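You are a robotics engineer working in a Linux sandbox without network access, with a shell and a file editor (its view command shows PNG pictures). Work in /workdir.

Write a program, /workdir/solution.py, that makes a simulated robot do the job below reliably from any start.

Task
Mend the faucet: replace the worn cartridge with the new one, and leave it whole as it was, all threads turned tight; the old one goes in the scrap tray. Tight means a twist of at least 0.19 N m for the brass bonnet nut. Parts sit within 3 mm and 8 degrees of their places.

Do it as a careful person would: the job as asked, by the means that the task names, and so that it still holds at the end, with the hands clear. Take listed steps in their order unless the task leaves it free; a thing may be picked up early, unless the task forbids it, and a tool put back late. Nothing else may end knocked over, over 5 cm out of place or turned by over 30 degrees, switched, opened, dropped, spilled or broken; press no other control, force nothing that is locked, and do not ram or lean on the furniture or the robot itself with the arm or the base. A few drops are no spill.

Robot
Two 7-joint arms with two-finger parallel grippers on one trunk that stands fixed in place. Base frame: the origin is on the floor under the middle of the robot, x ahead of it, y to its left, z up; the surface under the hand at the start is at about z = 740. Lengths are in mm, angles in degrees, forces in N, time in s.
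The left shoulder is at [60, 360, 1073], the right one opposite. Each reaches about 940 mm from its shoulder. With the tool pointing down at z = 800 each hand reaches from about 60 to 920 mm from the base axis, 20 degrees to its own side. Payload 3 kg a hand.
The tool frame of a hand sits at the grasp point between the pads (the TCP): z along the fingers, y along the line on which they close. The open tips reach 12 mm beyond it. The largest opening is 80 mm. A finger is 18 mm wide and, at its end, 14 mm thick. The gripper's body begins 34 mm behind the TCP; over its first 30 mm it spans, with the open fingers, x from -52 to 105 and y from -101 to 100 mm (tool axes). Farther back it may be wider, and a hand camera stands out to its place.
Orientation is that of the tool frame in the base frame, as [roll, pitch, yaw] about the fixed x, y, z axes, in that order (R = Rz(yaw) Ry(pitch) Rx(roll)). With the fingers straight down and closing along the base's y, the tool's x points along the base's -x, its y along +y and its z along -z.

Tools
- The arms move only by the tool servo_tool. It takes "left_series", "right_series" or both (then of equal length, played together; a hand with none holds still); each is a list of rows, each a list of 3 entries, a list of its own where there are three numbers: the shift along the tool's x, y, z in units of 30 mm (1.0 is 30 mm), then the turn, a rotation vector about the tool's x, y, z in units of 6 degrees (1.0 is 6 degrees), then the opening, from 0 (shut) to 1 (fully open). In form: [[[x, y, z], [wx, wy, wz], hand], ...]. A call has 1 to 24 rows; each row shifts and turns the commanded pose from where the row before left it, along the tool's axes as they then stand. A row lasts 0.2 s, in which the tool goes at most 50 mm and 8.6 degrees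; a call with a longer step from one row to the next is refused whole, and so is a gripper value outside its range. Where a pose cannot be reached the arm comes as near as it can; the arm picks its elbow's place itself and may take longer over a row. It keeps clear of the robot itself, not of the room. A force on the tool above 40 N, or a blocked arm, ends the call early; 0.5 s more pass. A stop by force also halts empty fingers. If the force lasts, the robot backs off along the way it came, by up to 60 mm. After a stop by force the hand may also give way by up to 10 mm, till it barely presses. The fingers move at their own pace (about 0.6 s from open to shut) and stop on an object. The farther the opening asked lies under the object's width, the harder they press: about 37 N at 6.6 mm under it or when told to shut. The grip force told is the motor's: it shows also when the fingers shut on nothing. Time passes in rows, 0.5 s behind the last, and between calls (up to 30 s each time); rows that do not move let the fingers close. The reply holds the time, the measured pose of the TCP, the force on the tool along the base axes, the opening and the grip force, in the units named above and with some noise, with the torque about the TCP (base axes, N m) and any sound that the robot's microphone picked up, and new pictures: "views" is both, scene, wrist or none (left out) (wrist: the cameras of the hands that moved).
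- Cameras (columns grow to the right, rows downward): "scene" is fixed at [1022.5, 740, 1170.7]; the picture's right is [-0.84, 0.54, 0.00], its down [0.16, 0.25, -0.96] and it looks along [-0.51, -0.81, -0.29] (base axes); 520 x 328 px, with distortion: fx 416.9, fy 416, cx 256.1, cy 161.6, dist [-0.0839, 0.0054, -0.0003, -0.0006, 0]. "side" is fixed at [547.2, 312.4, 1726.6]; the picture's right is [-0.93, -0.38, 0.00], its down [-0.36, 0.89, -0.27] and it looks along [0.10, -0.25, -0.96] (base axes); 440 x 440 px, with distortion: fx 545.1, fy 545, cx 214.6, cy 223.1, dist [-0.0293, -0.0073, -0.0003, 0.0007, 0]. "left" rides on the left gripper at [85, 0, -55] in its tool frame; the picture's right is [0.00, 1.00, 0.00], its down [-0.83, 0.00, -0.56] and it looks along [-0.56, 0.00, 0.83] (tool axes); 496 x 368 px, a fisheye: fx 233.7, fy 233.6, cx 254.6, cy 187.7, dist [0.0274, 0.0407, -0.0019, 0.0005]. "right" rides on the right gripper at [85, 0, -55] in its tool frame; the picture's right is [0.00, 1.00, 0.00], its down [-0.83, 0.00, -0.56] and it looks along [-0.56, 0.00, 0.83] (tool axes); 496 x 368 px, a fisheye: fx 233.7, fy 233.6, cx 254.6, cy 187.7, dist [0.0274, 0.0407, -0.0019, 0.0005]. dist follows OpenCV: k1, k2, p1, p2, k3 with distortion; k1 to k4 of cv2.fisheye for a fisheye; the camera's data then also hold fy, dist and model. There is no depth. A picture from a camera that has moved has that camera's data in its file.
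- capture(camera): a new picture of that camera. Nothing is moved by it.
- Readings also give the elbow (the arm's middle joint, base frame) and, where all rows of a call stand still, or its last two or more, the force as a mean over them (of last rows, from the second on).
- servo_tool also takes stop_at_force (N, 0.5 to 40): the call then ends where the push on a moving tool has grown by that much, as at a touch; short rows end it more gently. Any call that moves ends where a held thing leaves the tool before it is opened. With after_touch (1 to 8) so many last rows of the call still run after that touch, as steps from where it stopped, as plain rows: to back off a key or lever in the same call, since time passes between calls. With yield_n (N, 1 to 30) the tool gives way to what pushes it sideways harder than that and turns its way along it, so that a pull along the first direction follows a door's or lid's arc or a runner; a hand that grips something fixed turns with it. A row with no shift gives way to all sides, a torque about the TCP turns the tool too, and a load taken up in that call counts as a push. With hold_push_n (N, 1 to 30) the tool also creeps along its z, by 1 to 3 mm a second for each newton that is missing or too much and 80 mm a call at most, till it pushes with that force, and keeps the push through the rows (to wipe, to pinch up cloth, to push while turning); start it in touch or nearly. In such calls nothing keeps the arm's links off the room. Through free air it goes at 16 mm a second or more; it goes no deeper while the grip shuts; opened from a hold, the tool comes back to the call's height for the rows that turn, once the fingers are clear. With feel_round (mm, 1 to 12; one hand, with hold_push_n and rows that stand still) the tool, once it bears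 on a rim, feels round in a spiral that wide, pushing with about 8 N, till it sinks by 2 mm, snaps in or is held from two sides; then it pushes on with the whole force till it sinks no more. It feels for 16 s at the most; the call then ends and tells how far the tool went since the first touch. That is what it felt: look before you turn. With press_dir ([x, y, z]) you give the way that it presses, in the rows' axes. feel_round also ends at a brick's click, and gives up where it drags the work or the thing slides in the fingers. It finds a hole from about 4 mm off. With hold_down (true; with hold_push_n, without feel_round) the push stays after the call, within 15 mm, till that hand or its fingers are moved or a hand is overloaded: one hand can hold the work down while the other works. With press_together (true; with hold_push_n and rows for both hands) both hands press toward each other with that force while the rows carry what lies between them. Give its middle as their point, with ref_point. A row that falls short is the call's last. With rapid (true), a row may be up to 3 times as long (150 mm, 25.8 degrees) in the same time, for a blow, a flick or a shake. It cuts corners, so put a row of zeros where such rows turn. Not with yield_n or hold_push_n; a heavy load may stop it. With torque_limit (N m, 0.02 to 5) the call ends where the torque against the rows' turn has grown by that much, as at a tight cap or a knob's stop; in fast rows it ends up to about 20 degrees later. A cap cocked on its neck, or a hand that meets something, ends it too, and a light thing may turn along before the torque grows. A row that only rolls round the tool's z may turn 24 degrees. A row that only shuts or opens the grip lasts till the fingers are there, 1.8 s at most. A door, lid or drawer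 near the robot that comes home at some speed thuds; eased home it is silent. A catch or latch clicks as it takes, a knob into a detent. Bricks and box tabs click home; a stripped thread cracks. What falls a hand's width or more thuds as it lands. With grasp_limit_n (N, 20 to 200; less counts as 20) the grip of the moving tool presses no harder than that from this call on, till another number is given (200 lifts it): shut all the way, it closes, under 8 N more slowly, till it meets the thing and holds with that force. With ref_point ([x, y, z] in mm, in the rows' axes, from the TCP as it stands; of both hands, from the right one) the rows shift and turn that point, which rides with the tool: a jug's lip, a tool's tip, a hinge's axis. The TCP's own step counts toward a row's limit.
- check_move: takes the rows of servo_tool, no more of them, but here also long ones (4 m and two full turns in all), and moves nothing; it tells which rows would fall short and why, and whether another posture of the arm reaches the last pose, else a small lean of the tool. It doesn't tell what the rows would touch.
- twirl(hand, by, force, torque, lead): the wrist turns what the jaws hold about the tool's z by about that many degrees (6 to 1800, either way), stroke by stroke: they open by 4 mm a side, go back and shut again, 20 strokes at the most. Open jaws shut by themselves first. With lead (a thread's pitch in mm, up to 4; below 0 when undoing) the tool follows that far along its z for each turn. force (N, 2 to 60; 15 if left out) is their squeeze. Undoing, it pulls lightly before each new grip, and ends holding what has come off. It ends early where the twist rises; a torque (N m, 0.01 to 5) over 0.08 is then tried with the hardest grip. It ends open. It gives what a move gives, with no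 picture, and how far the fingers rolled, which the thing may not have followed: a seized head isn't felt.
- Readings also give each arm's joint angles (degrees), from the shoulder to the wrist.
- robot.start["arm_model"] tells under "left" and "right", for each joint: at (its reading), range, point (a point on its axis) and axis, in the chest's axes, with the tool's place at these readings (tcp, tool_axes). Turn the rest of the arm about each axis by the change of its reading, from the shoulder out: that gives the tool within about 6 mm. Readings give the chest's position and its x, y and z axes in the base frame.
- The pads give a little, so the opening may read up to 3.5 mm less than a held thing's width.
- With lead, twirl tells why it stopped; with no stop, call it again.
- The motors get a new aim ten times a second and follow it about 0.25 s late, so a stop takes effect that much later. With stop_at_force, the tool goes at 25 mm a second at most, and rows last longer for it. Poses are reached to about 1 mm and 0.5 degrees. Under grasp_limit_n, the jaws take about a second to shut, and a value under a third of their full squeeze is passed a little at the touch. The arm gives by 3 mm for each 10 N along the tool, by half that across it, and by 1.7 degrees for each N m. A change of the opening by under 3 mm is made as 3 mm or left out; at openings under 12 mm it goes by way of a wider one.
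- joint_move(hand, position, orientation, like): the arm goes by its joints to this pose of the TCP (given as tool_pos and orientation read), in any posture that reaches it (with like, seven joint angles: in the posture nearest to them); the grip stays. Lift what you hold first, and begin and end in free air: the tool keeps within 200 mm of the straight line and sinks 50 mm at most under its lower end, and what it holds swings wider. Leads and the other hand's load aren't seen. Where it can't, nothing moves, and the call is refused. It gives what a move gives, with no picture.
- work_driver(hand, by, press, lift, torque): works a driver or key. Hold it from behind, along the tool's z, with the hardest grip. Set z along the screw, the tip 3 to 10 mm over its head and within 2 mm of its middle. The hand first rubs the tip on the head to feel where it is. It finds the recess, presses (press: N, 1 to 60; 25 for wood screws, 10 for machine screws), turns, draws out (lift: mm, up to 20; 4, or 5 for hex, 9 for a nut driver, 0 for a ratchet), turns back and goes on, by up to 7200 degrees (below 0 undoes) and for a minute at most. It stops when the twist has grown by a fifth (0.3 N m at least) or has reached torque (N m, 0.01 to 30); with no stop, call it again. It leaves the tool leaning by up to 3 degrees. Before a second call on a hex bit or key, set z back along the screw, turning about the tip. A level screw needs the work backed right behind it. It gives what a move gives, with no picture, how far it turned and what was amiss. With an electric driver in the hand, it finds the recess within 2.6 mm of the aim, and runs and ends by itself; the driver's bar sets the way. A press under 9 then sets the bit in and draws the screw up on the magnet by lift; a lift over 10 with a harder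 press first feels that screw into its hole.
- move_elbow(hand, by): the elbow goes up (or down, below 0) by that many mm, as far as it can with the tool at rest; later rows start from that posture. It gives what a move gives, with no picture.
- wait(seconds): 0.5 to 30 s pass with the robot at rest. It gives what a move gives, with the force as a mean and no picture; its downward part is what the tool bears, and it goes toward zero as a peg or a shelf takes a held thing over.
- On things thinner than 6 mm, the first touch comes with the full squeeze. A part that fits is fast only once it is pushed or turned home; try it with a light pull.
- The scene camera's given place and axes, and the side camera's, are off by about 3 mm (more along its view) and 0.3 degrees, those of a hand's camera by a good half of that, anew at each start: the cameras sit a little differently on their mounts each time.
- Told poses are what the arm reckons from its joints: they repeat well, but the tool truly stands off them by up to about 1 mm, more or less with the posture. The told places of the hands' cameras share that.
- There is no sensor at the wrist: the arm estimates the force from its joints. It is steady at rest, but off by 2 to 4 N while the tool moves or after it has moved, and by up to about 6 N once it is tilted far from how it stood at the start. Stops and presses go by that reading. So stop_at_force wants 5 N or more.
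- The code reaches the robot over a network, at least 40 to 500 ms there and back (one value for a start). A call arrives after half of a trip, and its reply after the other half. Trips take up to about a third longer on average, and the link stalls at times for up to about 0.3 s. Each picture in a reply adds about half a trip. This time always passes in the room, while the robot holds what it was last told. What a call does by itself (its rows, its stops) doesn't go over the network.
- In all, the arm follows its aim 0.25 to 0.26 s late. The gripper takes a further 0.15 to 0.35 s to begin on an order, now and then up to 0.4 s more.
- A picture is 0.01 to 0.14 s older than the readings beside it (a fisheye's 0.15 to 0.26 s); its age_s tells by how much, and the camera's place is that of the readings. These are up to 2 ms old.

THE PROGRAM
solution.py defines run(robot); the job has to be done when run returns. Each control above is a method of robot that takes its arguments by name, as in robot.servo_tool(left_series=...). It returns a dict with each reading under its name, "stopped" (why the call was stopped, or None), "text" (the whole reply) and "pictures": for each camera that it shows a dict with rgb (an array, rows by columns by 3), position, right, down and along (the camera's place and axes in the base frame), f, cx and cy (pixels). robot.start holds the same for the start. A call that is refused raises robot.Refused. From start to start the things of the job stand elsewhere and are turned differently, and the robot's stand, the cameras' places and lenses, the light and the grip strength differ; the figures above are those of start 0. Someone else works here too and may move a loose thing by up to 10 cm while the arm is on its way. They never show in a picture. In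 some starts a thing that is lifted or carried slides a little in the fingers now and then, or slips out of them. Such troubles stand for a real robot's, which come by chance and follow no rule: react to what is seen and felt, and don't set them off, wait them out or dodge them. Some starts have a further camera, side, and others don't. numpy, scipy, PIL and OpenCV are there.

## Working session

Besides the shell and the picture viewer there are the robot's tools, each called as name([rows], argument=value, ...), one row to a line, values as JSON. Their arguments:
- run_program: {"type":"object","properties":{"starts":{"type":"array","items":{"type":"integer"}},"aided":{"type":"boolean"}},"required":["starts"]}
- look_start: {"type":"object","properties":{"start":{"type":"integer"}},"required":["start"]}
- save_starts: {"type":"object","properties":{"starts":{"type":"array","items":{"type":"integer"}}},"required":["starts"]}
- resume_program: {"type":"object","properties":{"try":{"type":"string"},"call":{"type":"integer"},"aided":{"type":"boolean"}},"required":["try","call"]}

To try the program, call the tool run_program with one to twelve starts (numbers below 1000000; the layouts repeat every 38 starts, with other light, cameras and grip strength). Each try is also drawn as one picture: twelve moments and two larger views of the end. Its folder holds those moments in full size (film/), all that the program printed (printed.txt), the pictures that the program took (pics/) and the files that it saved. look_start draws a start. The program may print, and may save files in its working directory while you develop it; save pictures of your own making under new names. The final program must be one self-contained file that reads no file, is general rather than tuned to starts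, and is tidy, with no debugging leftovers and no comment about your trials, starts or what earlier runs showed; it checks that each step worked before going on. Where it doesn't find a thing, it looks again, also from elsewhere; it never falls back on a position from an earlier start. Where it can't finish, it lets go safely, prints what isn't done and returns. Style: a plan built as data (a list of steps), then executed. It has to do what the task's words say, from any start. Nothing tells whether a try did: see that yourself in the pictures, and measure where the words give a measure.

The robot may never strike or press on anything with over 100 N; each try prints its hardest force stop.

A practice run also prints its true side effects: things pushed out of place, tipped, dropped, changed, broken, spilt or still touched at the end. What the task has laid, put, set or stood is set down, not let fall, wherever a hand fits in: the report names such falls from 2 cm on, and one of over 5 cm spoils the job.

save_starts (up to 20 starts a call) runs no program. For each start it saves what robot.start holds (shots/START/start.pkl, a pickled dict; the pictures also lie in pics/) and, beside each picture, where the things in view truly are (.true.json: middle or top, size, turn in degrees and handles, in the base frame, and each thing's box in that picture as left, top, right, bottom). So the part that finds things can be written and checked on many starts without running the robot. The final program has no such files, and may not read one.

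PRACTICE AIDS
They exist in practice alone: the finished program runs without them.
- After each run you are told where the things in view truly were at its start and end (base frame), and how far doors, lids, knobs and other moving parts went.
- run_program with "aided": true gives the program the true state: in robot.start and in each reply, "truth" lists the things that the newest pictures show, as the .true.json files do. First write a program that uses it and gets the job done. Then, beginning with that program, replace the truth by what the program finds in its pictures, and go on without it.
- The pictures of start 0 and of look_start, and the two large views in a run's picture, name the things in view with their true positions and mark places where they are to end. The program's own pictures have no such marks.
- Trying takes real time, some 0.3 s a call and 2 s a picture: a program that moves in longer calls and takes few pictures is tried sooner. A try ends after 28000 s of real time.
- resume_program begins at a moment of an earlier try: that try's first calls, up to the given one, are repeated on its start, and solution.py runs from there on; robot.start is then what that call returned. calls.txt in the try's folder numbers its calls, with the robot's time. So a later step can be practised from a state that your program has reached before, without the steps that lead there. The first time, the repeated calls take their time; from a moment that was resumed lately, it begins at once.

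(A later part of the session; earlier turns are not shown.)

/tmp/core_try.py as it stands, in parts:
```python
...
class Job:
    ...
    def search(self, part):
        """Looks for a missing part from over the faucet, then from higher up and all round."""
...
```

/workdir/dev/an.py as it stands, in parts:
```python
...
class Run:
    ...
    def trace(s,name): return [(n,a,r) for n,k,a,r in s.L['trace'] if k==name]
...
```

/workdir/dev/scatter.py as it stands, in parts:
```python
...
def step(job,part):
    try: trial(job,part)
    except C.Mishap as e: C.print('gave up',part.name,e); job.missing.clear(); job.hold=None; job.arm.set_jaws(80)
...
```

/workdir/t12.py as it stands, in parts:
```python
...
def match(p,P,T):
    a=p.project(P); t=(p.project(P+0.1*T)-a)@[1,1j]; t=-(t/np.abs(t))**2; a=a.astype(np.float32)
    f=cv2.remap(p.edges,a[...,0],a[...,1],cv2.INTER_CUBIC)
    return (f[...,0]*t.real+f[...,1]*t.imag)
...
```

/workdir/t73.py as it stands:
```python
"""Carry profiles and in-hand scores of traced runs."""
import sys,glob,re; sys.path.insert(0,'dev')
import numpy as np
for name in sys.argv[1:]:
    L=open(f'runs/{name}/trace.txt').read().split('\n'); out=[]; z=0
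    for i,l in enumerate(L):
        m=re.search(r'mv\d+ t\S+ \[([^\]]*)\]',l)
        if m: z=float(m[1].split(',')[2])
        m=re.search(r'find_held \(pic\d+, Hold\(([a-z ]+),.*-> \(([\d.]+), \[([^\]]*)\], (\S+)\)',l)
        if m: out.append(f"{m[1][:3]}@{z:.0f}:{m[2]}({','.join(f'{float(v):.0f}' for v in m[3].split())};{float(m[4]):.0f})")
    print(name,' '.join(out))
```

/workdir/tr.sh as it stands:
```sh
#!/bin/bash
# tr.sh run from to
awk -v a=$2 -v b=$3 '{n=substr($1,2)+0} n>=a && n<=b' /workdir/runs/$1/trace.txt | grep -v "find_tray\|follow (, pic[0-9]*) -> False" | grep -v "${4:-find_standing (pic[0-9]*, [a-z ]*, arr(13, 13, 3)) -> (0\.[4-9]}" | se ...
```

run_program(starts=[165,167,144,150,153,155,128,129,135,136,141,99])

```text
start 165: the program ran to its end; ended at 769 s after 363 calls; force stops 0; side effects: none; picture: runs/078_start165/film.png
truly, at the start (base frame, mm): new cartridge middle [767.0, -163.0, 777.0], turned 99.0 degrees; faucet lever middle [714.0, -106.0, 879.0], turned -135.0 degrees; chrome dome middle [689.0, -131.0, 834.0], turned -135.0 degrees; scrap tray top [776.0, 81.0, 744.0], turned -142.0 degrees; scrap tray middle [776.0, 81.0, 752.0], turned -142.0 degrees; faucet leaflet middle [995.0, -289.0, 873.0], turned -130.0 degrees
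truly, at the end (base frame, mm): new cartridge middle [691.0, -132.0, 839.0], turned -135.0 degrees; faucet lever middle [715.0, -106.0, 879.0], turned -135.0 degrees; chrome dome middle [689.0, -131.0, 834.0], turned -135.0 degrees; worn cartridge middle [775.0, 73.0, 781.0], turned -155.0 degrees; scrap tray top [776.0, 81.0, 744.0], turned -142.0 degrees; scrap tray middle [776.0, 81.0, 752.0], turned -142.0 degrees; faucet leaflet middle [995.0, -289.0, 873.0], turned -130.0 degrees; blue liner tile middle [911.0, 84.0, 748.0], turned -45.0 degrees
[290] push the lever back on: the arm was stopped (stopped in row 23 (right hand): the held thing left the tool).
[363] The faucet is mended.

start 167: the program ran to its end; ended at 784 s after 375 calls; force stops 0; side effects: none; picture: runs/078_start167/film.png
truly, at the start (base frame, mm): new cartridge middle [775.0, -217.0, 777.0], turned -51.0 degrees; faucet lever middle [714.0, -106.0, 879.0], turned -135.0 degrees; chrome dome middle [689.0, -131.0, 834.0], turned -135.0 degrees; scrap tray top [795.0, 61.0, 744.0], turned -103.0 degrees
truly, at the end (base frame, mm): new cartridge middle [691.0, -132.0, 839.0], turned -135.0 degrees; faucet lever middle [715.0, -106.0, 879.0], turned -135.0 degrees; chrome dome middle [689.0, -131.0, 834.0], turned -135.0 degrees; worn cartridge middle [796.0, 48.0, 781.0], turned -158.0 degrees; scrap tray top [795.0, 61.0, 744.0], turned -103.0 degrees; scrap tray middle [795.0, 61.0, 752.0], turned -103.0 degrees; faucet leaflet middle [1013.0, -255.0, 873.0], turned -133.0 degrees; blue liner tile middle [911.0, 84.0, 748.0], turned -45.0 degrees
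[182] put the ring back: the arm was stopped (stopped in row 5 (right hand): the held thing left the tool).
[375] The faucet is mended.

start 144: the program ran to its end; ended at 807 s after 434 calls; force stops 0; side effects: none; picture: runs/078_start144/film.png
truly, at the start (base frame, mm): new cartridge middle [547.0, -119.0, 777.0], turned 130.0 degrees; faucet lever middle [644.0, -35.0, 879.0], turned -135.0 degrees; chrome dome middle [619.0, -60.0, 834.0], turned -135.0 degrees; scrap tray top [656.0, 81.0, 744.0], turned -110.0 degrees; scrap tray middle [656.0, 81.0, 752.0], turned -110.0 degrees; blue liner tile middle [745.0, 250.0, 748.0], turned -45.0 degrees; green tile middle [764.0, 320.0, 745.0], turned -135.0 degrees; patterned tile middle [820.0, 264.0, 745.0], turned 45.0 degrees; blue liner tile middle [841.0, 155.0, 748.0], turned -45.0 degrees; faucet leaflet middle [805.0, -169.0, 873.0], turned -132.0 degrees; green tile middle [820.0, 376.0, 745.0], turned -135.0 degrees; long white tile middle [894.0, 190.0, 745.0], turned -45.0 degrees; patterned tile middle [876.0, 320.0, 745.0], turned -135.0 degrees
truly, at the end (base frame, mm): new cartridge middle [620.0, -61.0, 839.0], turned -135.0 degrees; faucet lever middle [645.0, -35.0, 879.0], turned -135.0 degrees; chrome dome middle [619.0, -60.0, 834.0], turned -134.0 degrees; worn cartridge middle [657.0, 78.0, 781.0], turned 180.0 degrees; scrap tray top [656.0, 81.0, 744.0], turned -110.0 degrees; faucet leaflet middle [805.0, -169.0, 873.0], turned -132.0 degrees; scrap tray middle [656.0, 81.0, 752.0], turned -110.0 degrees; blue liner tile middle [841.0, 155.0, 748.0], turned -45.0 degrees
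[118] take off the ring: the arm was stopped (stopped in row 10 (right hand): the held thing left the tool).
[434] The faucet is mended.

start 150: the program ran to its end; ended at 596 s after 308 calls; force stops 0; side effects: none; picture: runs/078_start150/film.png
truly, at the start (base frame, mm): new cartridge middle [611.0, -190.0, 777.0], turned 151.0 degrees; faucet lever middle [679.0, -70.0, 879.0], turned -135.0 degrees; chrome dome middle [654.0, -95.0, 834.0], turned -135.0 degrees; scrap tray top [573.0, 11.0, 744.0], turned 163.0 degrees; scrap tray middle [573.0, 11.0, 752.0], turned 163.0 degrees
truly, at the end (base frame, mm): new cartridge middle [656.0, -97.0, 839.0], turned -135.0 degrees; faucet lever middle [680.0, -71.0, 879.0], turned -135.0 degrees; chrome dome middle [654.0, -95.0, 834.0], turned -134.0 degrees; worn cartridge middle [577.0, 10.0, 781.0], turned -100.0 degrees; scrap tray top [573.0, 11.0, 744.0], turned 163.0 degrees; scrap tray middle [573.0, 11.0, 752.0], turned 163.0 degrees; faucet leaflet middle [907.0, -200.0, 873.0], turned -151.0 degrees; blue liner tile middle [876.0, 119.0, 748.0], turned -45.0 degrees
[308] The faucet is mended.

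start 153: the program ran to its end; ended at 599 s after 316 calls; force stops 0; side effects: none; picture: runs/078_start153/film.png
truly, at the start (base frame, mm): new cartridge middle [675.0, -82.0, 777.0], turned 163.0 degrees; faucet lever middle [780.0, -70.0, 879.0], turned -90.0 degrees; chrome dome middle [780.0, -105.0, 834.0], turned -90.0 degrees; scrap tray top [734.0, 60.0, 744.0], turned -58.0 degrees; blue liner tile middle [650.0, 204.0, 748.0], turned 0.0 degrees; green tile middle [614.0, 267.0, 745.0], turned -90.0 degrees; green tile middle [614.0, 346.0, 745.0], turned -90.0 degrees; patterned tile middle [693.0, 267.0, 745.0], turned 90.0 degrees
truly, at the end (base frame, mm): new cartridge middle [782.0, -105.0, 839.0], turned -90.0 degrees; faucet lever middle [781.0, -69.0, 879.0], turned -90.0 degrees; chrome dome middle [780.0, -105.0, 834.0], turned -90.0 degrees; worn cartridge middle [716.0, 71.0, 781.0], turned -180.0 degrees; scrap tray top [734.0, 60.0, 744.0], turned -58.0 degrees; scrap tray middle [734.0, 60.0, 752.0], turned -58.0 degrees; faucet leaflet middle [1082.0, -47.0, 873.0], turned -104.0 degrees; blue liner tile middle [785.0, 204.0, 748.0], turned 0.0 degrees
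[316] The faucet is mended.

start 155: the program ran to its end; ended at 710 s after 345 calls; force stops 0; side effects: none; picture: runs/078_start155/film.png
truly, at the start (base frame, mm): new cartridge middle [597.0, -114.0, 777.0], turned -143.0 degrees; faucet lever middle [644.0, 36.0, 879.0], turned -135.0 degrees; chrome dome middle [619.0, 11.0, 834.0], turned -135.0 degrees; scrap tray top [670.0, 180.0, 744.0], turned -136.0 degrees; faucet leaflet middle [861.0, -160.0, 873.0], turned -144.0 degrees; scrap tray middle [670.0, 180.0, 752.0], turned -136.0 degrees
truly, at the end (base frame, mm): new cartridge middle [621.0, 9.0, 839.0], turned -135.0 degrees; faucet lever middle [644.0, 35.0, 879.0], turned -135.0 degrees; chrome dome middle [619.0, 11.0, 834.0], turned -135.0 degrees; worn cartridge middle [671.0, 178.0, 781.0], turned -150.0 degrees; scrap tray top [670.0, 180.0, 744.0], turned -136.0 degrees; scrap tray middle [670.0, 180.0, 752.0], turned -136.0 degrees; faucet leaflet middle [861.0, -160.0, 873.0], turned -144.0 degrees; blue liner tile middle [841.0, 226.0, 748.0], turned -45.0 degrees
[345] The faucet is mended.

start 128: the program ran to its end; ended at 767 s after 388 calls; force stops 0; side effects: none; picture: runs/078_start128/film.png
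truly, at the start (base frame, mm): new cartridge middle [561.0, -7.0, 777.0], turned -37.0 degrees; faucet lever middle [644.0, -35.0, 879.0], turned -135.0 degrees; chrome dome middle [619.0, -60.0, 834.0], turned -135.0 degrees; scrap tray top [610.0, 114.0, 744.0], turned -136.0 degrees; scrap tray middle [610.0, 114.0, 752.0], turned -136.0 degrees; faucet leaflet middle [819.0, -142.0, 873.0], turned -126.0 degrees
truly, at the end (base frame, mm): new cartridge middle [620.0, -61.0, 839.0], turned -135.0 degrees; faucet lever middle [644.0, -35.0, 879.0], turned -135.0 degrees; chrome dome middle [619.0, -60.0, 834.0], turned -118.0 degrees; worn cartridge middle [612.0, 115.0, 781.0], turned -100.0 degrees; scrap tray top [610.0, 114.0, 744.0], turned -136.0 degrees; faucet leaflet middle [819.0, -142.0, 873.0], turned -126.0 degrees; scrap tray middle [610.0, 114.0, 752.0], turned -136.0 degrees; blue liner tile middle [841.0, 155.0, 748.0], turned -45.0 degrees
[52] take off the dome: the arm was stopped (stopped in row 4 (right hand): the held thing left the tool).
[218] put the nut back: the arm was stopped (stopped in row 8 (right hand): the held thing left the tool).
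[328] push the dome back on: the dome did not come between the jaws.
[388] The faucet is mended.

start 129: the program ran to its end; ended at 576 s after 350 calls; force stops 0; side effects: none; picture: runs/078_start129/film.png
truly, at the start (base frame, mm): new cartridge middle [775.0, -217.0, 777.0], turned -51.0 degrees; faucet lever middle [714.0, -106.0, 879.0], turned -135.0 degrees; chrome dome middle [689.0, -131.0, 834.0], turned -135.0 degrees; scrap tray top [795.0, 61.0, 744.0], turned -103.0 degrees; scrap tray middle [795.0, 61.0, 752.0], turned -103.0 degrees; blue liner tile middle [816.0, 180.0, 748.0], turned -45.0 degrees; green tile middle [835.0, 250.0, 745.0], turned -135.0 degrees; patterned tile middle [891.0, 194.0, 745.0], turned 45.0 degrees; blue liner tile middle [911.0, 84.0, 748.0], turned -45.0 degrees; green tile middle [891.0, 305.0, 745.0], turned -135.0 degrees; patterned tile middle [947.0, 250.0, 745.0], turned -135.0 degrees; long white tile middle [965.0, 119.0, 745.0], turned -45.0 degrees
truly, at the end (base frame, mm): new cartridge middle [691.0, -132.0, 839.0], turned -135.0 degrees; faucet lever middle [715.0, -106.0, 879.0], turned -135.0 degrees; chrome dome middle [689.0, -131.0, 834.0], turned -135.0 degrees; worn cartridge middle [797.0, 47.0, 781.0], turned -158.0 degrees; scrap tray top [795.0, 61.0, 744.0], turned -103.0 degrees; scrap tray middle [795.0, 61.0, 752.0], turned -103.0 degrees; faucet leaflet middle [1013.0, -255.0, 873.0], turned -133.0 degrees; blue liner tile middle [911.0, 84.0, 748.0], turned -45.0 degrees
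[350] The faucet is mended.

start 135: the program ran to its end; ended at 620 s after 316 calls; force stops 0; side effects: none; picture: runs/078_start135/film.png
truly, at the start (base frame, mm): new cartridge middle [525.0, -183.0, 777.0], turned -38.0 degrees; faucet lever middle [714.0, -106.0, 879.0], turned -135.0 degrees; chrome dome middle [689.0, -131.0, 834.0], turned -135.0 degrees; scrap tray top [665.0, 14.0, 744.0], turned -141.0 degrees; scrap tray middle [665.0, 14.0, 752.0], turned -141.0 degrees
truly, at the end (base frame, mm): new cartridge middle [691.0, -132.0, 839.0], turned -135.0 degrees; faucet lever middle [715.0, -106.0, 879.0], turned -135.0 degrees; chrome dome middle [689.0, -131.0, 834.0], turned -135.0 degrees; worn cartridge middle [667.0, 14.0, 781.0], turned -100.0 degrees; scrap tray top [665.0, 14.0, 744.0], turned -141.0 degrees; faucet leaflet middle [895.0, -229.0, 873.0], turned -148.0 degrees; scrap tray middle [665.0, 14.0, 752.0], turned -141.0 degrees; blue liner tile middle [911.0, 84.0, 748.0], turned -45.0 degrees
[316] The faucet is mended.

start 136: the program ran to its end; ended at 722 s after 377 calls; force stops 0; side effects: none; picture: runs/078_start136/film.png
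truly, at the start (base frame, mm): new cartridge middle [455.0, -47.0, 777.0], turned 11.0 degrees; faucet lever middle [608.0, 0.0, 879.0], turned -135.0 degrees; chrome dome middle [583.0, -25.0, 834.0], turned -135.0 degrees; scrap tray top [631.0, 186.0, 744.0], turned -118.0 degrees; scrap tray middle [631.0, 186.0, 752.0], turned -118.0 degrees; blue liner tile middle [710.0, 286.0, 748.0], turned -45.0 degrees; faucet leaflet middle [883.0, -106.0, 873.0], turned -123.0 degrees; green tile middle [729.0, 356.0, 745.0], turned -135.0 degrees
truly, at the end (base frame, mm): new cartridge middle [585.0, -26.0, 839.0], turned -135.0 degrees; faucet lever middle [609.0, 0.0, 879.0], turned -135.0 degrees; chrome dome middle [583.0, -25.0, 834.0], turned -135.0 degrees; worn cartridge middle [634.0, 183.0, 781.0], turned -150.0 degrees; scrap tray top [631.0, 186.0, 744.0], turned -118.0 degrees; scrap tray middle [631.0, 186.0, 752.0], turned -118.0 degrees; faucet leaflet middle [883.0, -106.0, 873.0], turned -123.0 degrees; blue liner tile middle [805.0, 190.0, 748.0], turned -45.0 degrees
[377] The faucet is mended.

start 141: the program ran to its end; ended at 694 s after 344 calls; force stops 0; side effects: none; picture: runs/078_start141/film.png
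truly, at the start (base frame, mm): new cartridge middle [654.0, -226.0, 777.0], turned 28.0 degrees; faucet lever middle [714.0, -35.0, 879.0], turned -135.0 degrees; chrome dome middle [689.0, -60.0, 834.0], turned -135.0 degrees; scrap tray top [644.0, 58.0, 744.0], turned -149.0 degrees; scrap tray middle [644.0, 58.0, 752.0], turned -149.0 degrees; blue liner tile middle [816.0, 250.0, 748.0], turned -45.0 degrees
truly, at the end (base frame, mm): new cartridge middle [691.0, -61.0, 839.0], turned -135.0 degrees; faucet lever middle [715.0, -35.0, 879.0], turned -135.0 degrees; chrome dome middle [689.0, -60.0, 834.0], turned -135.0 degrees; worn cartridge middle [648.0, 58.0, 781.0], turned -100.0 degrees; scrap tray top [644.0, 58.0, 744.0], turned -149.0 degrees; scrap tray middle [644.0, 58.0, 752.0], turned -149.0 degrees; faucet leaflet middle [942.0, -232.0, 873.0], turned -126.0 degrees; blue liner tile middle [911.0, 155.0, 748.0], turned -45.0 degrees
[344] The faucet is mended.

start 99: the program ran to its end; ended at 567 s after 323 calls; force stops 0; side effects: none; picture: runs/078_start99/film.png
truly, at the start (base frame, mm): new cartridge middle [481.0, 37.0, 777.0], turned -24.0 degrees; faucet lever middle [644.0, 36.0, 879.0], turned -135.0 degrees; chrome dome middle [619.0, 11.0, 834.0], turned -135.0 degrees; scrap tray top [601.0, 212.0, 744.0], turned -127.0 degrees; scrap tray middle [601.0, 212.0, 752.0], turned -127.0 degrees; blue liner tile middle [745.0, 321.0, 748.0], turned -45.0 degrees; faucet leaflet middle [850.0, -73.0, 873.0], turned -129.0 degrees; green tile middle [764.0, 391.0, 745.0], turned -135.0 degrees
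truly, at the end (base frame, mm): new cartridge middle [620.0, 9.0, 839.0], turned -135.0 degrees; faucet lever middle [644.0, 36.0, 879.0], turned -135.0 degrees; chrome dome middle [619.0, 11.0, 834.0], turned -135.0 degrees; worn cartridge middle [603.0, 210.0, 781.0], turned -150.0 degrees; scrap tray top [601.0, 212.0, 744.0], turned -127.0 degrees; faucet leaflet middle [850.0, -73.0, 873.0], turned -129.0 degrees; scrap tray middle [601.0, 212.0, 752.0], turned -127.0 degrees; blue liner tile middle [841.0, 226.0, 748.0], turned -45.0 degrees
[323] The faucet is mended.
```

```bash
cd /workdir && python3 t73.py 078_start136 078_start129 078_start155 078_start141 078_start167 078_start165 078_start99 078_start135| cut -c1-420; ./tr.sh 078_start128 318 345 | cut -c1-170 | grep -v "follow"
```

```text
078_start136 lev@849:0.54(-1,0,-20;-4) lev@849:0.52(-1,0,-20;-4) dom@834:0.62(-0,0,-37;-1) nut@807:0.75(-0,0,-33;-0) rin@850:0.63(0,-0,-15;-1) wor@852:0.57(1,0,-64;1) new@905:0.60(1,-0,-64;1) rin@916:0.66(0,0,-14;-2) nut@931:0.70(-0,-0,-31;0) dom@934:0.49(0,0,-37;-1) lev@919:0.45(0,0,-21;1)
078_start129 lev@800:0.41(2,-0,-23;10) lev@796:0.41(2,-0,-23;10) dom@817:0.60(-0,0,-38;-1) nut@806:0.73(1,0,-32;0) rin@790:0.77(0,0,-14;-1) wor@856:0.52(1,0,-64;0) new@905:0.73(1,-0,-64;1) rin@916:0.64(1,-0,-15;-1) nut@930:0.82(0,-0,-32;0) dom@934:0.63(-0,0,-38;-1) lev@921:0.37(0,0,-21;-1)
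078_start155 lev@796:0.51(-1,0,-20;-4) lev@796:0.49(-1,0,-20;-4) dom@834:0.61(-0,0,-38;-1) nut@807:0.72(0,-0,-32;-0) rin@789:0.55(-1,-0,-15;-2) wor@852:0.51(1,0,-64;1) new@906:0.74(0,0,-64;1) rin@916:0.54(1,-0,-15;-2) nut@930:0.72(0,0,-32;0) dom@934:0.42(0,0,-37;-1) lev@921:0.41(-0,0,-20;-0)
078_start141 lev@810:0.46(1,0,-20;4) lev@811:0.51(1,0,-20;4) dom@830:0.63(0,0,-38;-1) nut@811:0.72(0,-0,-33;-0) rin@820:0.59(0,0,-15;-1) wor@853:0.56(2,0,-64;1) new@905:0.74(1,0,-64;1) rin@916:0.63(-0,0,-14;-2) nut@931:0.70(-1,0,-32;-0) dom@934:0.61(0,0,-38;-1) lev@920:0.39(0,0,-21;-0)
078_start167 lev@801:0.49(2,-0,-21;4) lev@796:0.48(2,-0,-21;4) dom@817:0.63(0,-0,-38;-0) nut@807:0.72(1,-0,-30;-1) rin@790:0.73(1,0,-15;-1) wor@855:0.55(1,-0,-64;0) new@905:0.74(1,-0,-64;1) rin@915:0.69(1,0,-15;-0) nut@930:0.81(0,-0,-32;0) dom@934:0.63(0,-0,-38;-0) lev@921:0.39(1,0,-22;-0)
078_start165 lev@820:0.49(1,0,-20;3) lev@796:0.42(1,0,-20;3) dom@817:0.59(-0,0,-38;-1) nut@812:0.68(-1,0,-33;-0) rin@789:0.65(0,0,-15;-2) wor@856:0.45(4,0,-64;3) wor@860:0.45(1,0,-64;1) new@905:0.60(1,0,-64;0) rin@914:0.62(-0,0,-14;-1) nut@930:0.69(-1,0,-32;-0) dom@934:0.60(-1,0,-38;-1) lev@921:0.44(-0,0,-21;-0)
078_start99 lev@796:0.47(-1,0,-20;-5) lev@797:0.49(-1,0,-20;-5) dom@818:0.48(-1,0,-37;-0) nut@808:0.62(1,0,-33;1) rin@819:0.61(0,-0,-14;-2) wor@852:0.55(1,0,-64;1) new@906:0.66(1,0,-64;1) rin@915:0.59(-0,0,-15;-2) nut@932:0.66(0,-0,-31;0) dom@934:0.68(0,0,-37;-1) lev@921:0.42(0,0,-21;-1)
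078_start135 lev@811:0.45(2,0,-21;7) lev@797:0.50(2,-0,-21;6) dom@833:0.56(0,-0,-37;-1) nut@820:0.72(0,0,-31;-0) rin@830:0.62(1,0,-15;-3) wor@853:0.57(1,-0,-64;1) new@906:0.74(1,-0,-64;1) rin@914:0.58(0,-0,-14;-1) nut@931:0.76(-0,-0,-31;-0) dom@934:0.55(-1,0,-37;-1) lev@922:0.41(-1,0,-21;-0)
[318] find_standing (pic318, nut) -> (0.61, [618.13 -60.34 812.  ])
[318] STEP push the dome back on
[318] > lower_onto_faucet (, dome)
[318] > take (, dome)
[319]    mv2 t622.5 [617.5, -61.6, 934.9] [180.0, 0.2, -65.0] F[1.7, 2.8, 0.6] Tz-0.12 g63.3   
[319] best_pose (, dome, 15, 2) -> ([ 533.44 -156.34  778.  ], 75.00, 0.00)
[319] best_pose (, dome, 15, 2) -> ([ 533.44 -156.34  778.  ], 75.00, 0.00)
[320]    mv7 t624.7 [533.7, -156.8, 935.0] [-179.9, 0.0, -104.9] F[0.1, 1.5, 1.7] Tz0.03 g77.3   
[322]    mv3 t626.6 [533.9, -155.7, 846.9] [-179.9, -0.1, -104.8] F[0.0, 1.0, 2.0] Tz-0.05 g77.3   
[323]    mv9 t629.1 [533.7, -156.5, 814.0] [-179.9, -0.1, -104.8] F[-0.9, 1.3, 1.4] Tz0.22 g77.3 {'saf': 7}  
[324] find_standing (pic324, dome) -> (0.06, [ 531.92 -157.66  740.  ])
[324] find_standing (pic324, dome) -> (0.29, [476.33 -97.87 740.  ]) 0.6s
[325]    mv1 t631.1 [533.6, -156.6, 814.0] [-179.9, -0.1, -104.8] F[-0.9, 1.2, 1.5] Tz0.22 g77.3   
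[326]    mv9 t633.6 [533.3, -156.3, 777.8] [-179.9, -0.1, -104.8] F[0.4, 1.2, 2.6] Tz-0.09 g77.3 {'saf': 7}  
[326] > grip (, dome)
[327]    mv1 t635.5 [533.3, -156.3, 777.7] [-179.9, 0.2, -104.8] F[0.5, 1.4, 2.7] Tz0.14 g0.0   
[328]    mv1 t637.0 [533.3, -156.3, 777.7] [-179.9, 0.2, -104.8] F[0.5, 1.4, 2.8] Tz0.14 g77.8   
[328] PRINT While trying to push the dome back on: the dome did not come between the jaws.
[328] > stand_up (, dome)
[328] > locate (, dome)
[329]    mv5 t638.7 [533.5, -156.8, 934.3] [-180.0, 0.2, -104.8] F[0.3, 0.8, -0.5] Tz-0.1 g77.8   
[330]    mv20 t643.4 [575.2, -139.2, 935.1] [-179.8, 0.2, 23.3] F[-1.5, 0.8, -0.5] Tz0.05 g77.8   
[332]    mv15 t647.5 [551.2, -198.0, 935.2] [179.8, 0.2, -71.9] F[0.3, 1.8, 0.6] Tz-0.03 g77.8   
[334]    mv14 t651.3 [491.7, -174.7, 934.4] [179.9, 0.3, -156.6] F[0.6, 2.4, -0.5] Tz-0.05 g77.8   
[336]    mv14 t655.1 [515.8, -114.7, 934.9] [-179.9, 0.0, 118.2] F[0.3, 1.7, 0.7] Tz0.18 g77.8   
[337] find_lying ((pic331, pic333, pic335, pic337), dome, (0, 18, 90, 162, 180)) -> (0.48, Pose([475.94 -97.57 763.81] tilt0 top>-27 x[ 1.    0.06 -0.01])) 14.7s
[338]    mv5 t671.8 [451.5, -59.5, 934.6] [-179.9, 0.1, 127.4] F[0.5, 2.1, 0.3] Tz0.15 g77.8   
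[340]    mv14 t675.8 [438.4, -121.7, 935.4] [179.9, 0.1, -147.8] F[-0.4, 2.6, 0.9] Tz0.07 g77.8   
[342]    mv14 t679.7 [499.8, -135.8, 934.9] [179.9, 0.0, -63.0] F[-0.7, 2.5, 1.7] Tz0.0 g77.8   
[344]    mv15 t683.7 [514.1, -73.5, 934.8] [179.9, 0.0, 32.2] F[-0.1, 0.3, 1.2] Tz-0.03 g77.8   
[345] find_lying ((pic339, pic341, pic343, pic345), dome, (0, 18, 90, 162, 180)) -> (0.44, Pose([476.23 -97.9  764.07] tilt0 top>47 x[ 0.56  0.83 -0.  ])) 3.8s
[345] STEP push the dome back on
[345] > lower_onto_faucet (, dome)
[345] > take (, dome)
[345] best_pose (, dome, 15, 2) -> ([476.23 -97.9  778.  ], 135.00, 0.00)
[345] best_pose (, dome, 15, 2) -> ([476.23 -97.9  778.  ], 135.00, 0.00)
```

```bash
cd /workdir && for r in 136 129 155; do echo $r; grep "STEP\|> set_down\|> shift\|> read_yaw" runs/078_start$r/trace.txt | cut -c1-40 | tr '\n' ' ' | sed 's/STEP //g; s/(, )//g'; echo; done;  ./tr.sh 078_start144 117 250 | cut -c1-190 | grep -v "find_standing\|follow\|  mv\|lying_grasp\|check_move"
```

```text
136
[0] find the faucet, the tray and t [26] take off the lever [33] > set_down  [43] take off the dome [51] > set_down  [59] unscrew the nut [101] > set_down  [110] take off the ring [118] > set_down  [126] put the worn cartridge in the [134] > set_down  [142] push in the new cartridge [143] > read_yaw (, new cartridge) [171] put the ring back [191] put the nut back [209] tighten the nut [333] push the dome back on [354] push the lever back on [375] take the hand away 
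129
[0] find the faucet, the tray and t [26] take off the lever [33] > set_down  [43] take off the dome [51] > set_down  [59] unscrew the nut [101] > set_down  [110] take off the ring [118] > set_down  [126] put the worn cartridge in the [134] > set_down  [142] push in the new cartridge [143] > read_yaw (, new cartridge) [170] put the ring back [190] put the nut back [208] tighten the nut [306] push the dome back on [327] push the lever back on [348] take the hand away 
155
[0] find the faucet, the tray and t [26] take off the lever [33] > set_down  [43] take off the dome [51] > set_down  [59] unscrew the nut [101] > set_down  [110] take off the ring [118] > set_down  [126] put the worn cartridge in the [134] > set_down  [142] push in the new cartridge [143] > read_yaw (, new cartridge) [173] put the ring back [193] put the nut back [211] tighten the nut [301] push the dome back on [322] push the lever back on [343] take the hand away 
[117] > set_down (, )
[117] best_pose (, ring, 28) -> ([606.98 191.64 754.5 ], -45.09, 0.00)
[118] PRINT While trying to take off the ring: the arm was stopped (row 10 : the held thing left the tool; the commanded pose is now the measured one).
[119] > stand_up (, ring)
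[119] > locate (, ring)
[128] find_lying ((pic122, pic124, pic126, pic128), ring, (0, 18, 90, 162, 180)) -> (0.55, Pose([571.04  47.92 755.73] tilt89 top>-83 x[-0.02  0.01  1.  ])) 2.4s
[128] find_lying ((pic122, pic124, pic126, pic128), ring, range(0, 61, 15)) -> (0.00, None)
[136] find_lying ((pic130, pic132, pic134, pic136), ring, (0, 18, 90, 162, 180)) -> (0.44, Pose([570.59  47.7  756.32] tilt89 top>-82 x[-0.09 -0.    1.  ])) 1.4s
[136] > tip (, ring, Pose([570.59  47.7  756.32] tilt89 top>-82 x[-0.09 -0.    1.  ]))
[136] best_pose (, ring, 10) -> ([569.53  49.83 767.27], 180.00, -4) 1.4s
[141] > let_down ()
[143] best_pose (, ring, 20) -> ([363.22 -54.42 765.88], 140.00, -36.00) 0.5s
[152] > locate (, ring)
[162] find_lying ((pic156, pic158, pic160, pic162), ring, (0, 18, 90, 162, 180)) -> (0.61, Pose([371.24 -61.19 756.57] tilt89 top>52 x[ 0.11 -0.12  0.99])) 1.3s
[162] > tip (, ring, Pose([371.24 -61.19 756.57] tilt89 top>52 x[ 0.11 -0.12  0.99]))
[162] best_pose (, ring, 10) -> ([370.03 -62.71 759.52], 54.00, -4) 1.6s
[166] > let_down ()
[168] best_pose (, ring, 20) -> ([604.   192.82 757.91], -20.00, 28.00) 0.7s
[178] > locate (, ring)
[188] find_lying ((pic182, pic184, pic186, pic188), ring, (0, 18, 90, 162, 180)) -> (0.70, Pose([598.1  194.05 743.19] tilt1 top>99 x[-0.61  0.79 -0.01])) 2.2s
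[188] STEP take off the ring
[188] STEP put the worn cartridge in the tray
[188] > take (, worn cartridge)
[190]    move_elbow [258.1, -303.0, 1326.0] [7.2, 25.3, 22.9, 107.1, -12.4, 49.9, -37.1]
[193] > grip (, worn cartridge)
[195] > set_down (, )
[195] best_pose (, worn cartridge, 12) -> ([656.  80. 808.], 0.00, 0.00)
[198] find_held (pic198, Hold(worn cartridge,[ -0.  -0. -64.],p0.0,y-0.0), [655.3  79.7 851.5]) -> (0.51, [  0.57   0.12 -64.01], 0.32) 0.5s
[198] Hold(worn cartridge,[  0.57   0.12 -64.01],p0.3,y-0.0)
[200] > release (, [657.01  79.81 744.  ])
[203] STEP push in the new cartridge
[203] > lower_onto_faucet (, new cartridge)
[203] > take (, new cartridge)
[204] > read_yaw (, new cartridge)
[212] peak_yaw (arr(360,)) -> 305.85
[212] best_pose (, new cartridge, 15, 2) -> ([ 548.22 -117.9   804.  ], 35.85, 0.00)
[212] best_pose (, new cartridge, 15, 2) -> ([ 548.22 -117.9   804.  ], 35.85, 0.00)
[219] > grip (, new cartridge)
[223] find_held (pic223, Hold(new cartridge,[ -0.  -0. -64.],p0.0,y270.0), [618.8 -60.4 905.3]) -> (0.68, [  0.79   0.07 -64.09], 0.74) 0.6s
[223] Hold(new cartridge,[  0.79   0.07 -64.09],p0.7,y270.0)
[229] > check_seated (, new cartridge)
[229] > release ()
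[232] STEP put the ring back
[232] > lower_onto_faucet (, ring)
[232] > take (, ring)
[233] best_pose (, ring, 15, 2) -> ([599.14 193.78 754.5 ], 90.00, 0.00)
[233] best_pose (, ring, 15, 2) -> ([599.14 193.78 754.5 ], 90.00, 0.00)
[239] best_pose (, ring, 15, 2) -> ([552.25 109.25 754.5 ], 45.00, 0.00)
[239] best_pose (, ring, 15, 2) -> ([552.25 109.25 754.5 ], 45.00, 0.00)
[246] > grip (, ring)
[250] find_held (pic250, Hold(ring,[ -0.   -0.  -14.5],p0.0,y-45.0), [619.2 -61.  915.2]) -> (0.59, [ -0.27  -0.05 -14.5 ], -0.90) 0.7s
[250] Hold(ring,[ -0.27  -0.05 -14.5 ],p-0.9,y-45.0)
```

```bash
cd /workdir && cat > t74.py <<'E'
import sys,glob,re,collections
import numpy as np
D=collections.defaultdict(list); F=collections.defaultdict(list)
for f in sorted(glob.glob('runs/0[5-9]*/trace.txt')):
    L=open(f).read().split('\n'); step=''; new=f[5:8]>='077'; target=None
    for i,l in enumerate(L):
        if 'STEP' in l: step=l.split('STEP ')[1]
        m=re.search(r'find_held \(pic\d+, Hold\(([a-z ]+),.*-> \(([\d.]+),',l)
        if m: D[m[1],'on' if step.startswith(('push','put the ring','put the nut')) else 'off',new].append((float(m[2]),f[5:-10]))
        m=re.search(r'\[(\d+)\] > grip \(, ([a-z ]+)\)',l)
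        if m:
            n=int(m[1]); c=[x for x in L[max(i-40,0):i] if re.match(rf'\[{n-2}\] find_standing \(pic\d+, {m[2]}, arr\(13',x)]
            if c: F[m[2]].append((float(re.search(r'-> \(([-\d.]+)',c[0])[1]),f[5:-10]))
for k,v in sorted(D.items()): v.sort(); print(k,len(v),'med',v[len(v)//2][0],v[:4])
for k,v in sorted(F.items()): v.sort(); print(k,len(v),'med',v[len(v)//2][0],v[:6])
E
python3 t74.py | cut -c1-230
```

```text
('dome', 'off', False) 80 med 0.54 [(0.14, '065_start11'), (0.14, '065_start11'), (0.14, '065_start11'), (0.15, '065_start11')]
('dome', 'off', True) 16 med 0.61 [(0.48, '078_start99'), (0.54, '078_start153'), (0.56, '078_start135'), (0.56, '078_start150')]
('dome', 'on', False) 71 med 0.55 [(0.14, '067_start10'), (0.15, '067_start10'), (0.15, '067_start10'), (0.18, '067_start3')]
('dome', 'on', True) 16 med 0.6 [(0.42, '078_start155'), (0.48, '077_start163'), (0.49, '078_start136'), (0.54, '078_start144')]
('lever', 'off', False) 121 med 0.47 [(0.35, '074_start25'), (0.39, '054_start85'), (0.39, '059_start93'), (0.39, '059_start93')]
('lever', 'off', True) 30 med 0.49 [(0.41, '078_start129'), (0.41, '078_start129'), (0.42, '078_start165'), (0.44, '078_start128')]
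('lever', 'on', False) 66 med 0.43 [(0.32, '054_start80'), (0.32, '067_start2'), (0.36, '067_start10'), (0.37, '059_start102')]
('lever', 'on', True) 16 med 0.42 [(0.37, '078_start129'), (0.38, '077_start156'), (0.39, '078_start141'), (0.39, '078_start167')]
('new cartridge', 'on', False) 67 med 0.65 [(0.5, '059_start102'), (0.52, '059_start77'), (0.53, '074_start26'), (0.55, '054_start87')]
('new cartridge', 'on', True) 16 med 0.68 [(0.56, '077_start163'), (0.6, '078_start136'), (0.6, '078_start165'), (0.62, '077_start152')]
('nut', 'off', False) 65 med 0.69 [(0.57, '060_start99'), (0.61, '074_start25'), (0.62, '065_start16'), (0.62, '066_start19')]
('nut', 'off', True) 17 med 0.74 [(0.62, '078_start99'), (0.68, '078_start153'), (0.68, '078_start165'), (0.72, '078_start135')]
('nut', 'on', False) 65 med 0.71 [(0.33, '067_start3'), (0.35, '067_start3'), (0.39, '067_start3'), (0.57, '065_start7')]
('nut', 'on', True) 16 med 0.74 [(0.66, '078_start99'), (0.67, '078_start144'), (0.69, '078_start165'), (0.7, '078_start128')]
('ring', 'off', False) 63 med 0.6 [(0.48, '074_start26'), (0.49, '065_start1'), (0.51, '073_start1'), (0.52, '065_start16')]
('ring', 'off', True) 16 med 0.63 [(0.53, '078_start153'), (0.54, '078_start153'), (0.55, '078_start155'), (0.59, '077_start161')]
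('ring', 'on', False) 66 med 0.62 [(0.53, '067_start3'), (0.54, '060_start99'), (0.54, '074_start29'), (0.55, '073_start3')]
('ring', 'on', True) 16 med 0.64 [(0.54, '078_start128'), (0.54, '078_start155'), (0.58, '078_start135'), (0.59, '077_start161')]
('worn cartridge', 'off', False) 70 med 0.53 [(0.41, '067_start2'), (0.41, '067_start3'), (0.42, '060_start99'), (0.43, '067_start3')]
('worn cartridge', 'off', True) 17 med 0.55 [(0.45, '078_start153'), (0.45, '078_start165'), (0.45, '078_start165'), (0.5, '077_start163')]
dome 96 med 0.59 [(0.06, '054_start79'), (0.06, '078_start128'), (0.08, '074_start28'), (0.25, '065_start7'), (0.48, '059_start102'), (0.48, '059_start93')]
lever 88 med 0.52 [(0.06, '059_start92'), (0.42, '074_start29'), (0.44, '059_start102'), (0.44, '067_start2'), (0.46, '054_start84'), (0.46, '077_start152')]
new cartridge 88 med 0.75 [(0.0, '059_start95'), (0.0, '065_start19'), (0.0, '066_start19'), (0.0, '073_start20'), (0.06, '051_start58'), (0.1, '063_start134')]
nut 87 med 0.72 [(0.0, '065_start7'), (0.0, '066_start16'), (0.62, '051_start58'), (0.62, '065_start16'), (0.62, '066_start16'), (0.63, '063_start138')]
ring 94 med 0.79 [(0.0, '059_start93'), (0.0, '065_start16'), (0.0, '074_start25'), (0.0, '078_start144'), (0.38, '066_start16'), (0.66, '059_start97')]
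worn cartridge 7 med 0.6 [(0.32, '073_start17'), (0.52, '073_start20'), (0.54, '074_start30'), (0.6, '073_start20'), (0.61, '070_start14'), (0.64, '070_start14')]
```

```bash
cd /workdir && python3 t73.py 067_start10 067_start3 065_start11 067_start2 054_start80| cut -c1-900; grep -h "find_held.*dome" runs/067_start10/trace.txt runs/067_start3/trace.txt | cut -c1-170; cat t66.py | head -30; ls runs/067_start10/pics | head -3
```

```text
067_start10 lev@935:0.45(-2,0,-26;-4) lev@935:0.48(-2,0,-26;-4) dom@935:0.49(0,0,-49;1) dom@936:0.54(0,0,-49;1) nut@935:0.63(1,0,-33;0) rin@936:0.56(-1,0,-16;1) wor@935:0.55(2,0,-74;1) wor@936:0.54(2,0,-74;1) new@936:0.65(0,0,-64;1) rin@935:0.63(-0,0,-17;-2) nut@934:0.75(0,0,-39;-0) dom@935:0.21(-3,0,-45;-7) dom@935:0.15(-4,0,-39;-15) dom@935:0.15(-5,0,-38;-13) dom@935:0.14(-3,0,-45;-7) dom@936:0.57(-0,0,-38;-1) lev@935:0.36(-1,0,-28;0)
067_start3 lev@935:0.42(-2,0,-26;-4) lev@936:0.47(-2,0,-26;-4) dom@935:0.48(0,0,-48;0) dom@935:0.53(-0,0,-47;-0) nut@935:0.69(0,0,-32;0) rin@934:0.52(-2,-0,-14;0) wor@935:0.41(2,0,-78;1) wor@935:0.43(2,0,-78;1) new@935:0.77(1,-0,-77;1) rin@935:0.53(1,0,-19;-4) rin@935:0.59(1,-0,-19;-3) nut@935:0.33(-4,0,-39;-5) nut@935:0.35(-4,0,-39;-4) nut@935:0.39(-4,0,-39;-4) nut@935:0.68(-1,-0,-31;-0) dom@936:0.21(-3,-0,-42;-8) dom@936:0.18(-3,0,-43;-7) dom@936:0.18(-3,-0,-43;-8) dom@934:0.18(-3,0,-43;-8) dom@935:0.54(-0,-0,-37;-1) lev@935:0.39(-1,0,-20;-0)
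065_start11 lev@934:0.49(-1,0,-21;-4) lev@935:0.50(-1,0,-21;-4) dom@934:0.54(0,0,-37;-1) dom@936:0.15(-6,0,-37;-15) dom@935:0.17(-6,0,-44;-7) dom@935:0.14(-5,0,-44;-7) dom@935:0.14(3,0,-44;10) dom@935:0.14(-5,0,-44;-8)
067_start2 lev@935:0.42(-3,0,-28;-4) lev@935:0.47(-3,0,-28;-4) dom@935:0.18(-6,-0,-38;-13) dom@934:0.18(-4,-0,-43;-8) dom@936:0.19(-6,0,-38;-13) nut@935:0.76(0,0,-32;0) rin@935:0.55(1,0,-18;-3) rin@935:0.55(1,0,-18;-3) wor@935:0.41(2,0,-76;1) wor@935:0.45(2,0,-76;1) new@936:0.69(1,0,-74;2) rin@936:0.68(-0,0,-17;-2) nut@935:0.78(-0,0,-41;-0) dom@936:0.49(0,0,-48;-1) lev@936:0.32(-1,-0,-28;0) lev@935:0.39(-1,0,-28;-0) lev@935:0.42(-1,-0,-28;-0) lev@934:0.41(-1,0,-21;-1)
054_start80 lev@935:0.46(1,0,-21;3) lev@935:0.47(1,0,-21;3) dom@935:0.60(-1,-0,-38;-1) nut@935:0.70(1,-0,-33;0) rin@934:0.63(0,1,-15;-1) wor@935:0.65(1,0,-64;1) new@936:0.69(-1,-0,-64;8) rin@935:0.66(1,-0,-16;-2) nut@935:0.79(0,-0,-31;-0) dom@935:0.64(-0,0,-38;-0) lev@934:0.32(-4,1,-21;-13) lev@935:0.47(-0,0,-21;-0)
[57] find_held (pic57, Hold(dome,[ -0.  -0. -38.],p0.0,y120.0), [690.9  71.8 934.9], arr(3, 3)) -> (0.49, [  0.43   0.31 -48.63], 0.68) 1.0s
[59] find_held (pic59, Hold(dome,[  0.43   0.31 -48.63],p0.7,y120.0), [689.1  73.4 935.7], arr(3, 3)) -> (0.54, [  0.44   0.33 -48.62], 0.66) 1.1s
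[336] find_held (pic336, Hold(dome,[ -0.  -0. -38.],p0.0,y150.0), [654.8 -96.  935.4], arr(3, 3)) -> (0.21, [ -2.69   0.28 -45.26], -7.07) 1.0s
[338] find_held (pic338, Hold(dome,[ -0.  -0. -38.],p0.0,y150.0), [678.2  59.9 935. ], arr(3, 3)) -> (0.15, [ -3.64   0.22 -39.33], -14.52) 0.9s
[340] find_held (pic340, Hold(dome,[ -0.  -0. -38.],p0.0,y150.0), [690.5  71.7 935.2], arr(3, 3)) -> (0.15, [ -5.03   0.38 -38.  ], -12.92) 0.9s
[342] find_held (pic342, Hold(dome,[ -0.  -0. -38.],p0.0,y150.0), [690.5  71.7 935.2], arr(3, 3)) -> (0.14, [ -2.94   0.23 -44.87], -7.20) 0.9s
[360] find_held (pic360, Hold(dome,[ -0.  -0. -38.],p0.0,y180.0), [653.6 -96.  935.5], arr(3, 3)) -> (0.57, [ -0.34   0.29 -37.7 ], -0.51) 0.8s
[57] find_held (pic57, Hold(dome,[ -0.  -0. -38.],p0.0,y120.0), [558.6  94.9 934.7], arr(3, 3)) -> (0.48, [  0.25   0.03 -48.  ], 0.17) 1.0s
[59] find_held (pic59, Hold(dome,[  0.25   0.03 -48.  ],p0.2,y120.0), [823.1 154.7 935.3], arr(3, 3)) -> (0.53, [ -0.12   0.21 -47.43], -0.21) 0.9s
[360] find_held (pic360, Hold(dome,[ -0.  -0. -38.],p0.0,y75.0), [619.1  11.  935.6], arr(3, 3)) -> (0.21, [ -3.21  -0.07 -42.37], -7.73) 0.8s
[362] find_held (pic362, Hold(dome,[ -0.  -0. -38.],p0.0,y75.0), [558.4  95.1 935.6], arr(3, 3)) -> (0.18, [ -3.09   0.03 -42.85], -7.15) 0.9s
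[364] find_held (pic364, Hold(dome,[ -0.  -0. -38.],p0.0,y75.0), [558.4  95.  935.5], arr(3, 3)) -> (0.18, [ -2.76  -0.03 -43.06], -7.65) 0.9s
[366] find_held (pic366, Hold(dome,[ -0.  -0. -38.],p0.0,y75.0), [559.1  94.  934.5], arr(3, 3)) -> (0.18, [ -2.88   0.06 -42.92], -7.59) 0.9s
[384] find_held (pic384, Hold(dome,[ -0.  -0. -38.],p0.0,y75.0), [618.4  11.  934.6], arr(3, 3)) -> (0.54, [ -0.23  -0.02 -36.52], -0.68) 0.9s
import sys,time; sys.path.insert(0,'dev')
from an import *
def four(run,after,name,half=60,size=380,k=4):
    R=Run(run); ns=[n for n in sorted(R.L['mount']) if n>after][:k]; pics=[R.pic(n) for n in ns]
    t=[x for x in (R.truth(m,name) for m in ns) if x]; print(run,ns,t[:1],R.L['bench']['faucet']); return R,pics,t and np.array(t[0]['centre'],float)
def strip(pics,c,half=60,size=380): return np.hstack([crop(p,c+np.vstack([circle(half,-20,4),circle(half,20,4)]),size) for p in pics])
if __name__=='__main__':
    R,pics,c=four('073_start18',73,'dome'); a=strip(pics,c,50)
    R,pics,c=four('073_start24',124,'nut'); b=strip(pics,c,50)
    R,pics,c=four('073_start9',343,'ring'); d=strip(pics,np.array([700,140,754.]) if not len(c) else c,70)
    cv2.imwrite('view/c1.png',np.vstack([a,b,d]))
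000_left.json
000_left.png
000_right.json
```

```bash
cd /workdir && python3 - <<'E'
import re
for run,name in [('078_start144','ring'),('059_start93','ring'),('074_start25','ring'),('059_start95','new cartridge'),('066_start19','new cartridge'),('073_start20','new cartridge'),('063_start134','new cartridge'),('065_start7','nut'),('066_start16','nut'),('059_start92','lever'),('074_start28','dome'),('065_start7','dome')]:
    L=open(f'runs/{run}/trace.txt').read().split('\n')
    for i,l in enumerate(L):
        m=re.search(rf'\[(\d+)\] > grip \(, {name}\)',l)
        if not m: continue
        n=int(m[1]); c=[x for x in L[max(i-40,0):i] if re.match(rf'\[{n-2}\] find_standing \(pic\d+, {name},',x)]
        if c and float(re.search(r'-> \(([-\d.]+)',c[0])[1])<0.3:
            print(run,n,[re.sub(r'.*arr','',x) for x in c],[re.sub(r'F\[.*Tz\S+','',x)[9:75] for x in L[i+1:i+2]])
E
```

```text
078_start144 246 ['(13, 13, 3)) -> (0.00, None)', '(24852, 3)) -> (0.23, [673.71 149.53 740.  ])'] ['mv1 t498.8 [553.7, 108.2, 754.7] [179.8, 0.1, -135.1]  g32.6   ']
059_start93 183 ['(13, 13, 3)) -> (0.00, None)', '(29356, 3)) -> (0.48, [ 673.96 -173.83  740.  ])'] ['mv1 t313.4 [611.5, -158.4, 754.6] [179.8, 0.0, -121.0]  g0.0   ']
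074_start25 250 ['(13, 13, 3)) -> (0.00, None)', '(27773, 3)) -> (0.29, [688.26 148.82 744.  ])'] ['mv1 t421.9 [704.2, 228.5, 754.5] [179.9, 0.1, 90.1]  g0.0   ']
059_start95 162 ['(13, 13, 3)) -> (0.00, None)', '(27298, 3)) -> (0.21, [819.58 250.29 740.  ])'] ['mv1 t303.2 [766.6, 126.4, 804.3] [179.9, 0.3, 153.2]  g8.9   ']
066_start19 162 ['(13, 13, 3)) -> (0.00, None)', '(28376, 3)) -> (0.18, [821.74 250.96 740.  ])'] ['mv1 t328.0 [766.1, 124.0, 804.4] [179.6, -0.2, 153.5]  g9.0   ']
073_start20 397 ['(13, 13, 3)) -> (0.11, [751.34   9.48 740.  ])', '(27444, 3)) -> (0.11, [751.31   9.47 740.  ])'] ['mv1 t1092.4 [751.4, 8.3, 803.4] [-179.7, 0.5, 8.6]  g12.2   ']
073_start20 427 ['(13, 13, 3)) -> (0.00, None)', '(27319, 3)) -> (0.00, None)'] ['mv1 t1137.5 [739.4, -14.9, 803.7] [-180.0, -0.1, 28.0]  g8.8   ']
063_start134 163 ['(13, 13, 3)) -> (0.10, [755.82  10.01 740.  ])', '(27434, 3)) -> (0.10, [755.84  10.03 740.  ])'] ['mv1 t295.2 [750.5, 10.4, 804.0] [-179.8, 0.2, 7.3]  g12.5   ']
065_start7 236 ['(13, 13, 3)) -> (0.00, None)', '(27991, 3)) -> (0.11, [ 595.68 -582.58  740.  ])'] ['mv1 t414.2 [621.3, -556.1, 772.5] [-179.8, -16.2, 82.8]  g47.9   ']
066_start16 258 ['(13, 13, 3)) -> (0.00, None)', '(27951, 3)) -> (0.09, [697.71  21.16 740.  ])'] ['mv1 t470.7 [692.1, 57.3, 771.7] [179.9, -24.1, 127.7]  g47.8   ']
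059_start92 325 ['(13, 13, 3)) -> (0.06, [564.99 148.86 740.  ])', '(29929, 3)) -> (0.48, [640.95 151.83 740.  ])'] ['mv1 t535.0 [569.9, 144.2, 761.0] [179.8, 0.0, 165.9]  g0.0   ']
074_start28 406 ['(13, 13, 3)) -> (0.08, [526.18 -18.59 740.  ])', '(27491, 3)) -> (0.31, [468.72 -66.8  740.  ]) 0.6s'] ['mv1 t796.4 [533.3, -11.6, 777.5] [179.9, -0.4, 90.0]  g0.0   ']
065_start7 367 ['(13, 13, 3)) -> (0.25, [ 657.98 -550.69  740.  ])', '(29720, 3)) -> (0.25, [ 657.93 -550.67  740.  ]) 0.6s'] ['mv1 t639.8 [657.2, -550.7, 778.6] [-179.9, -24.1, 91.6]  g55.5   ']
```

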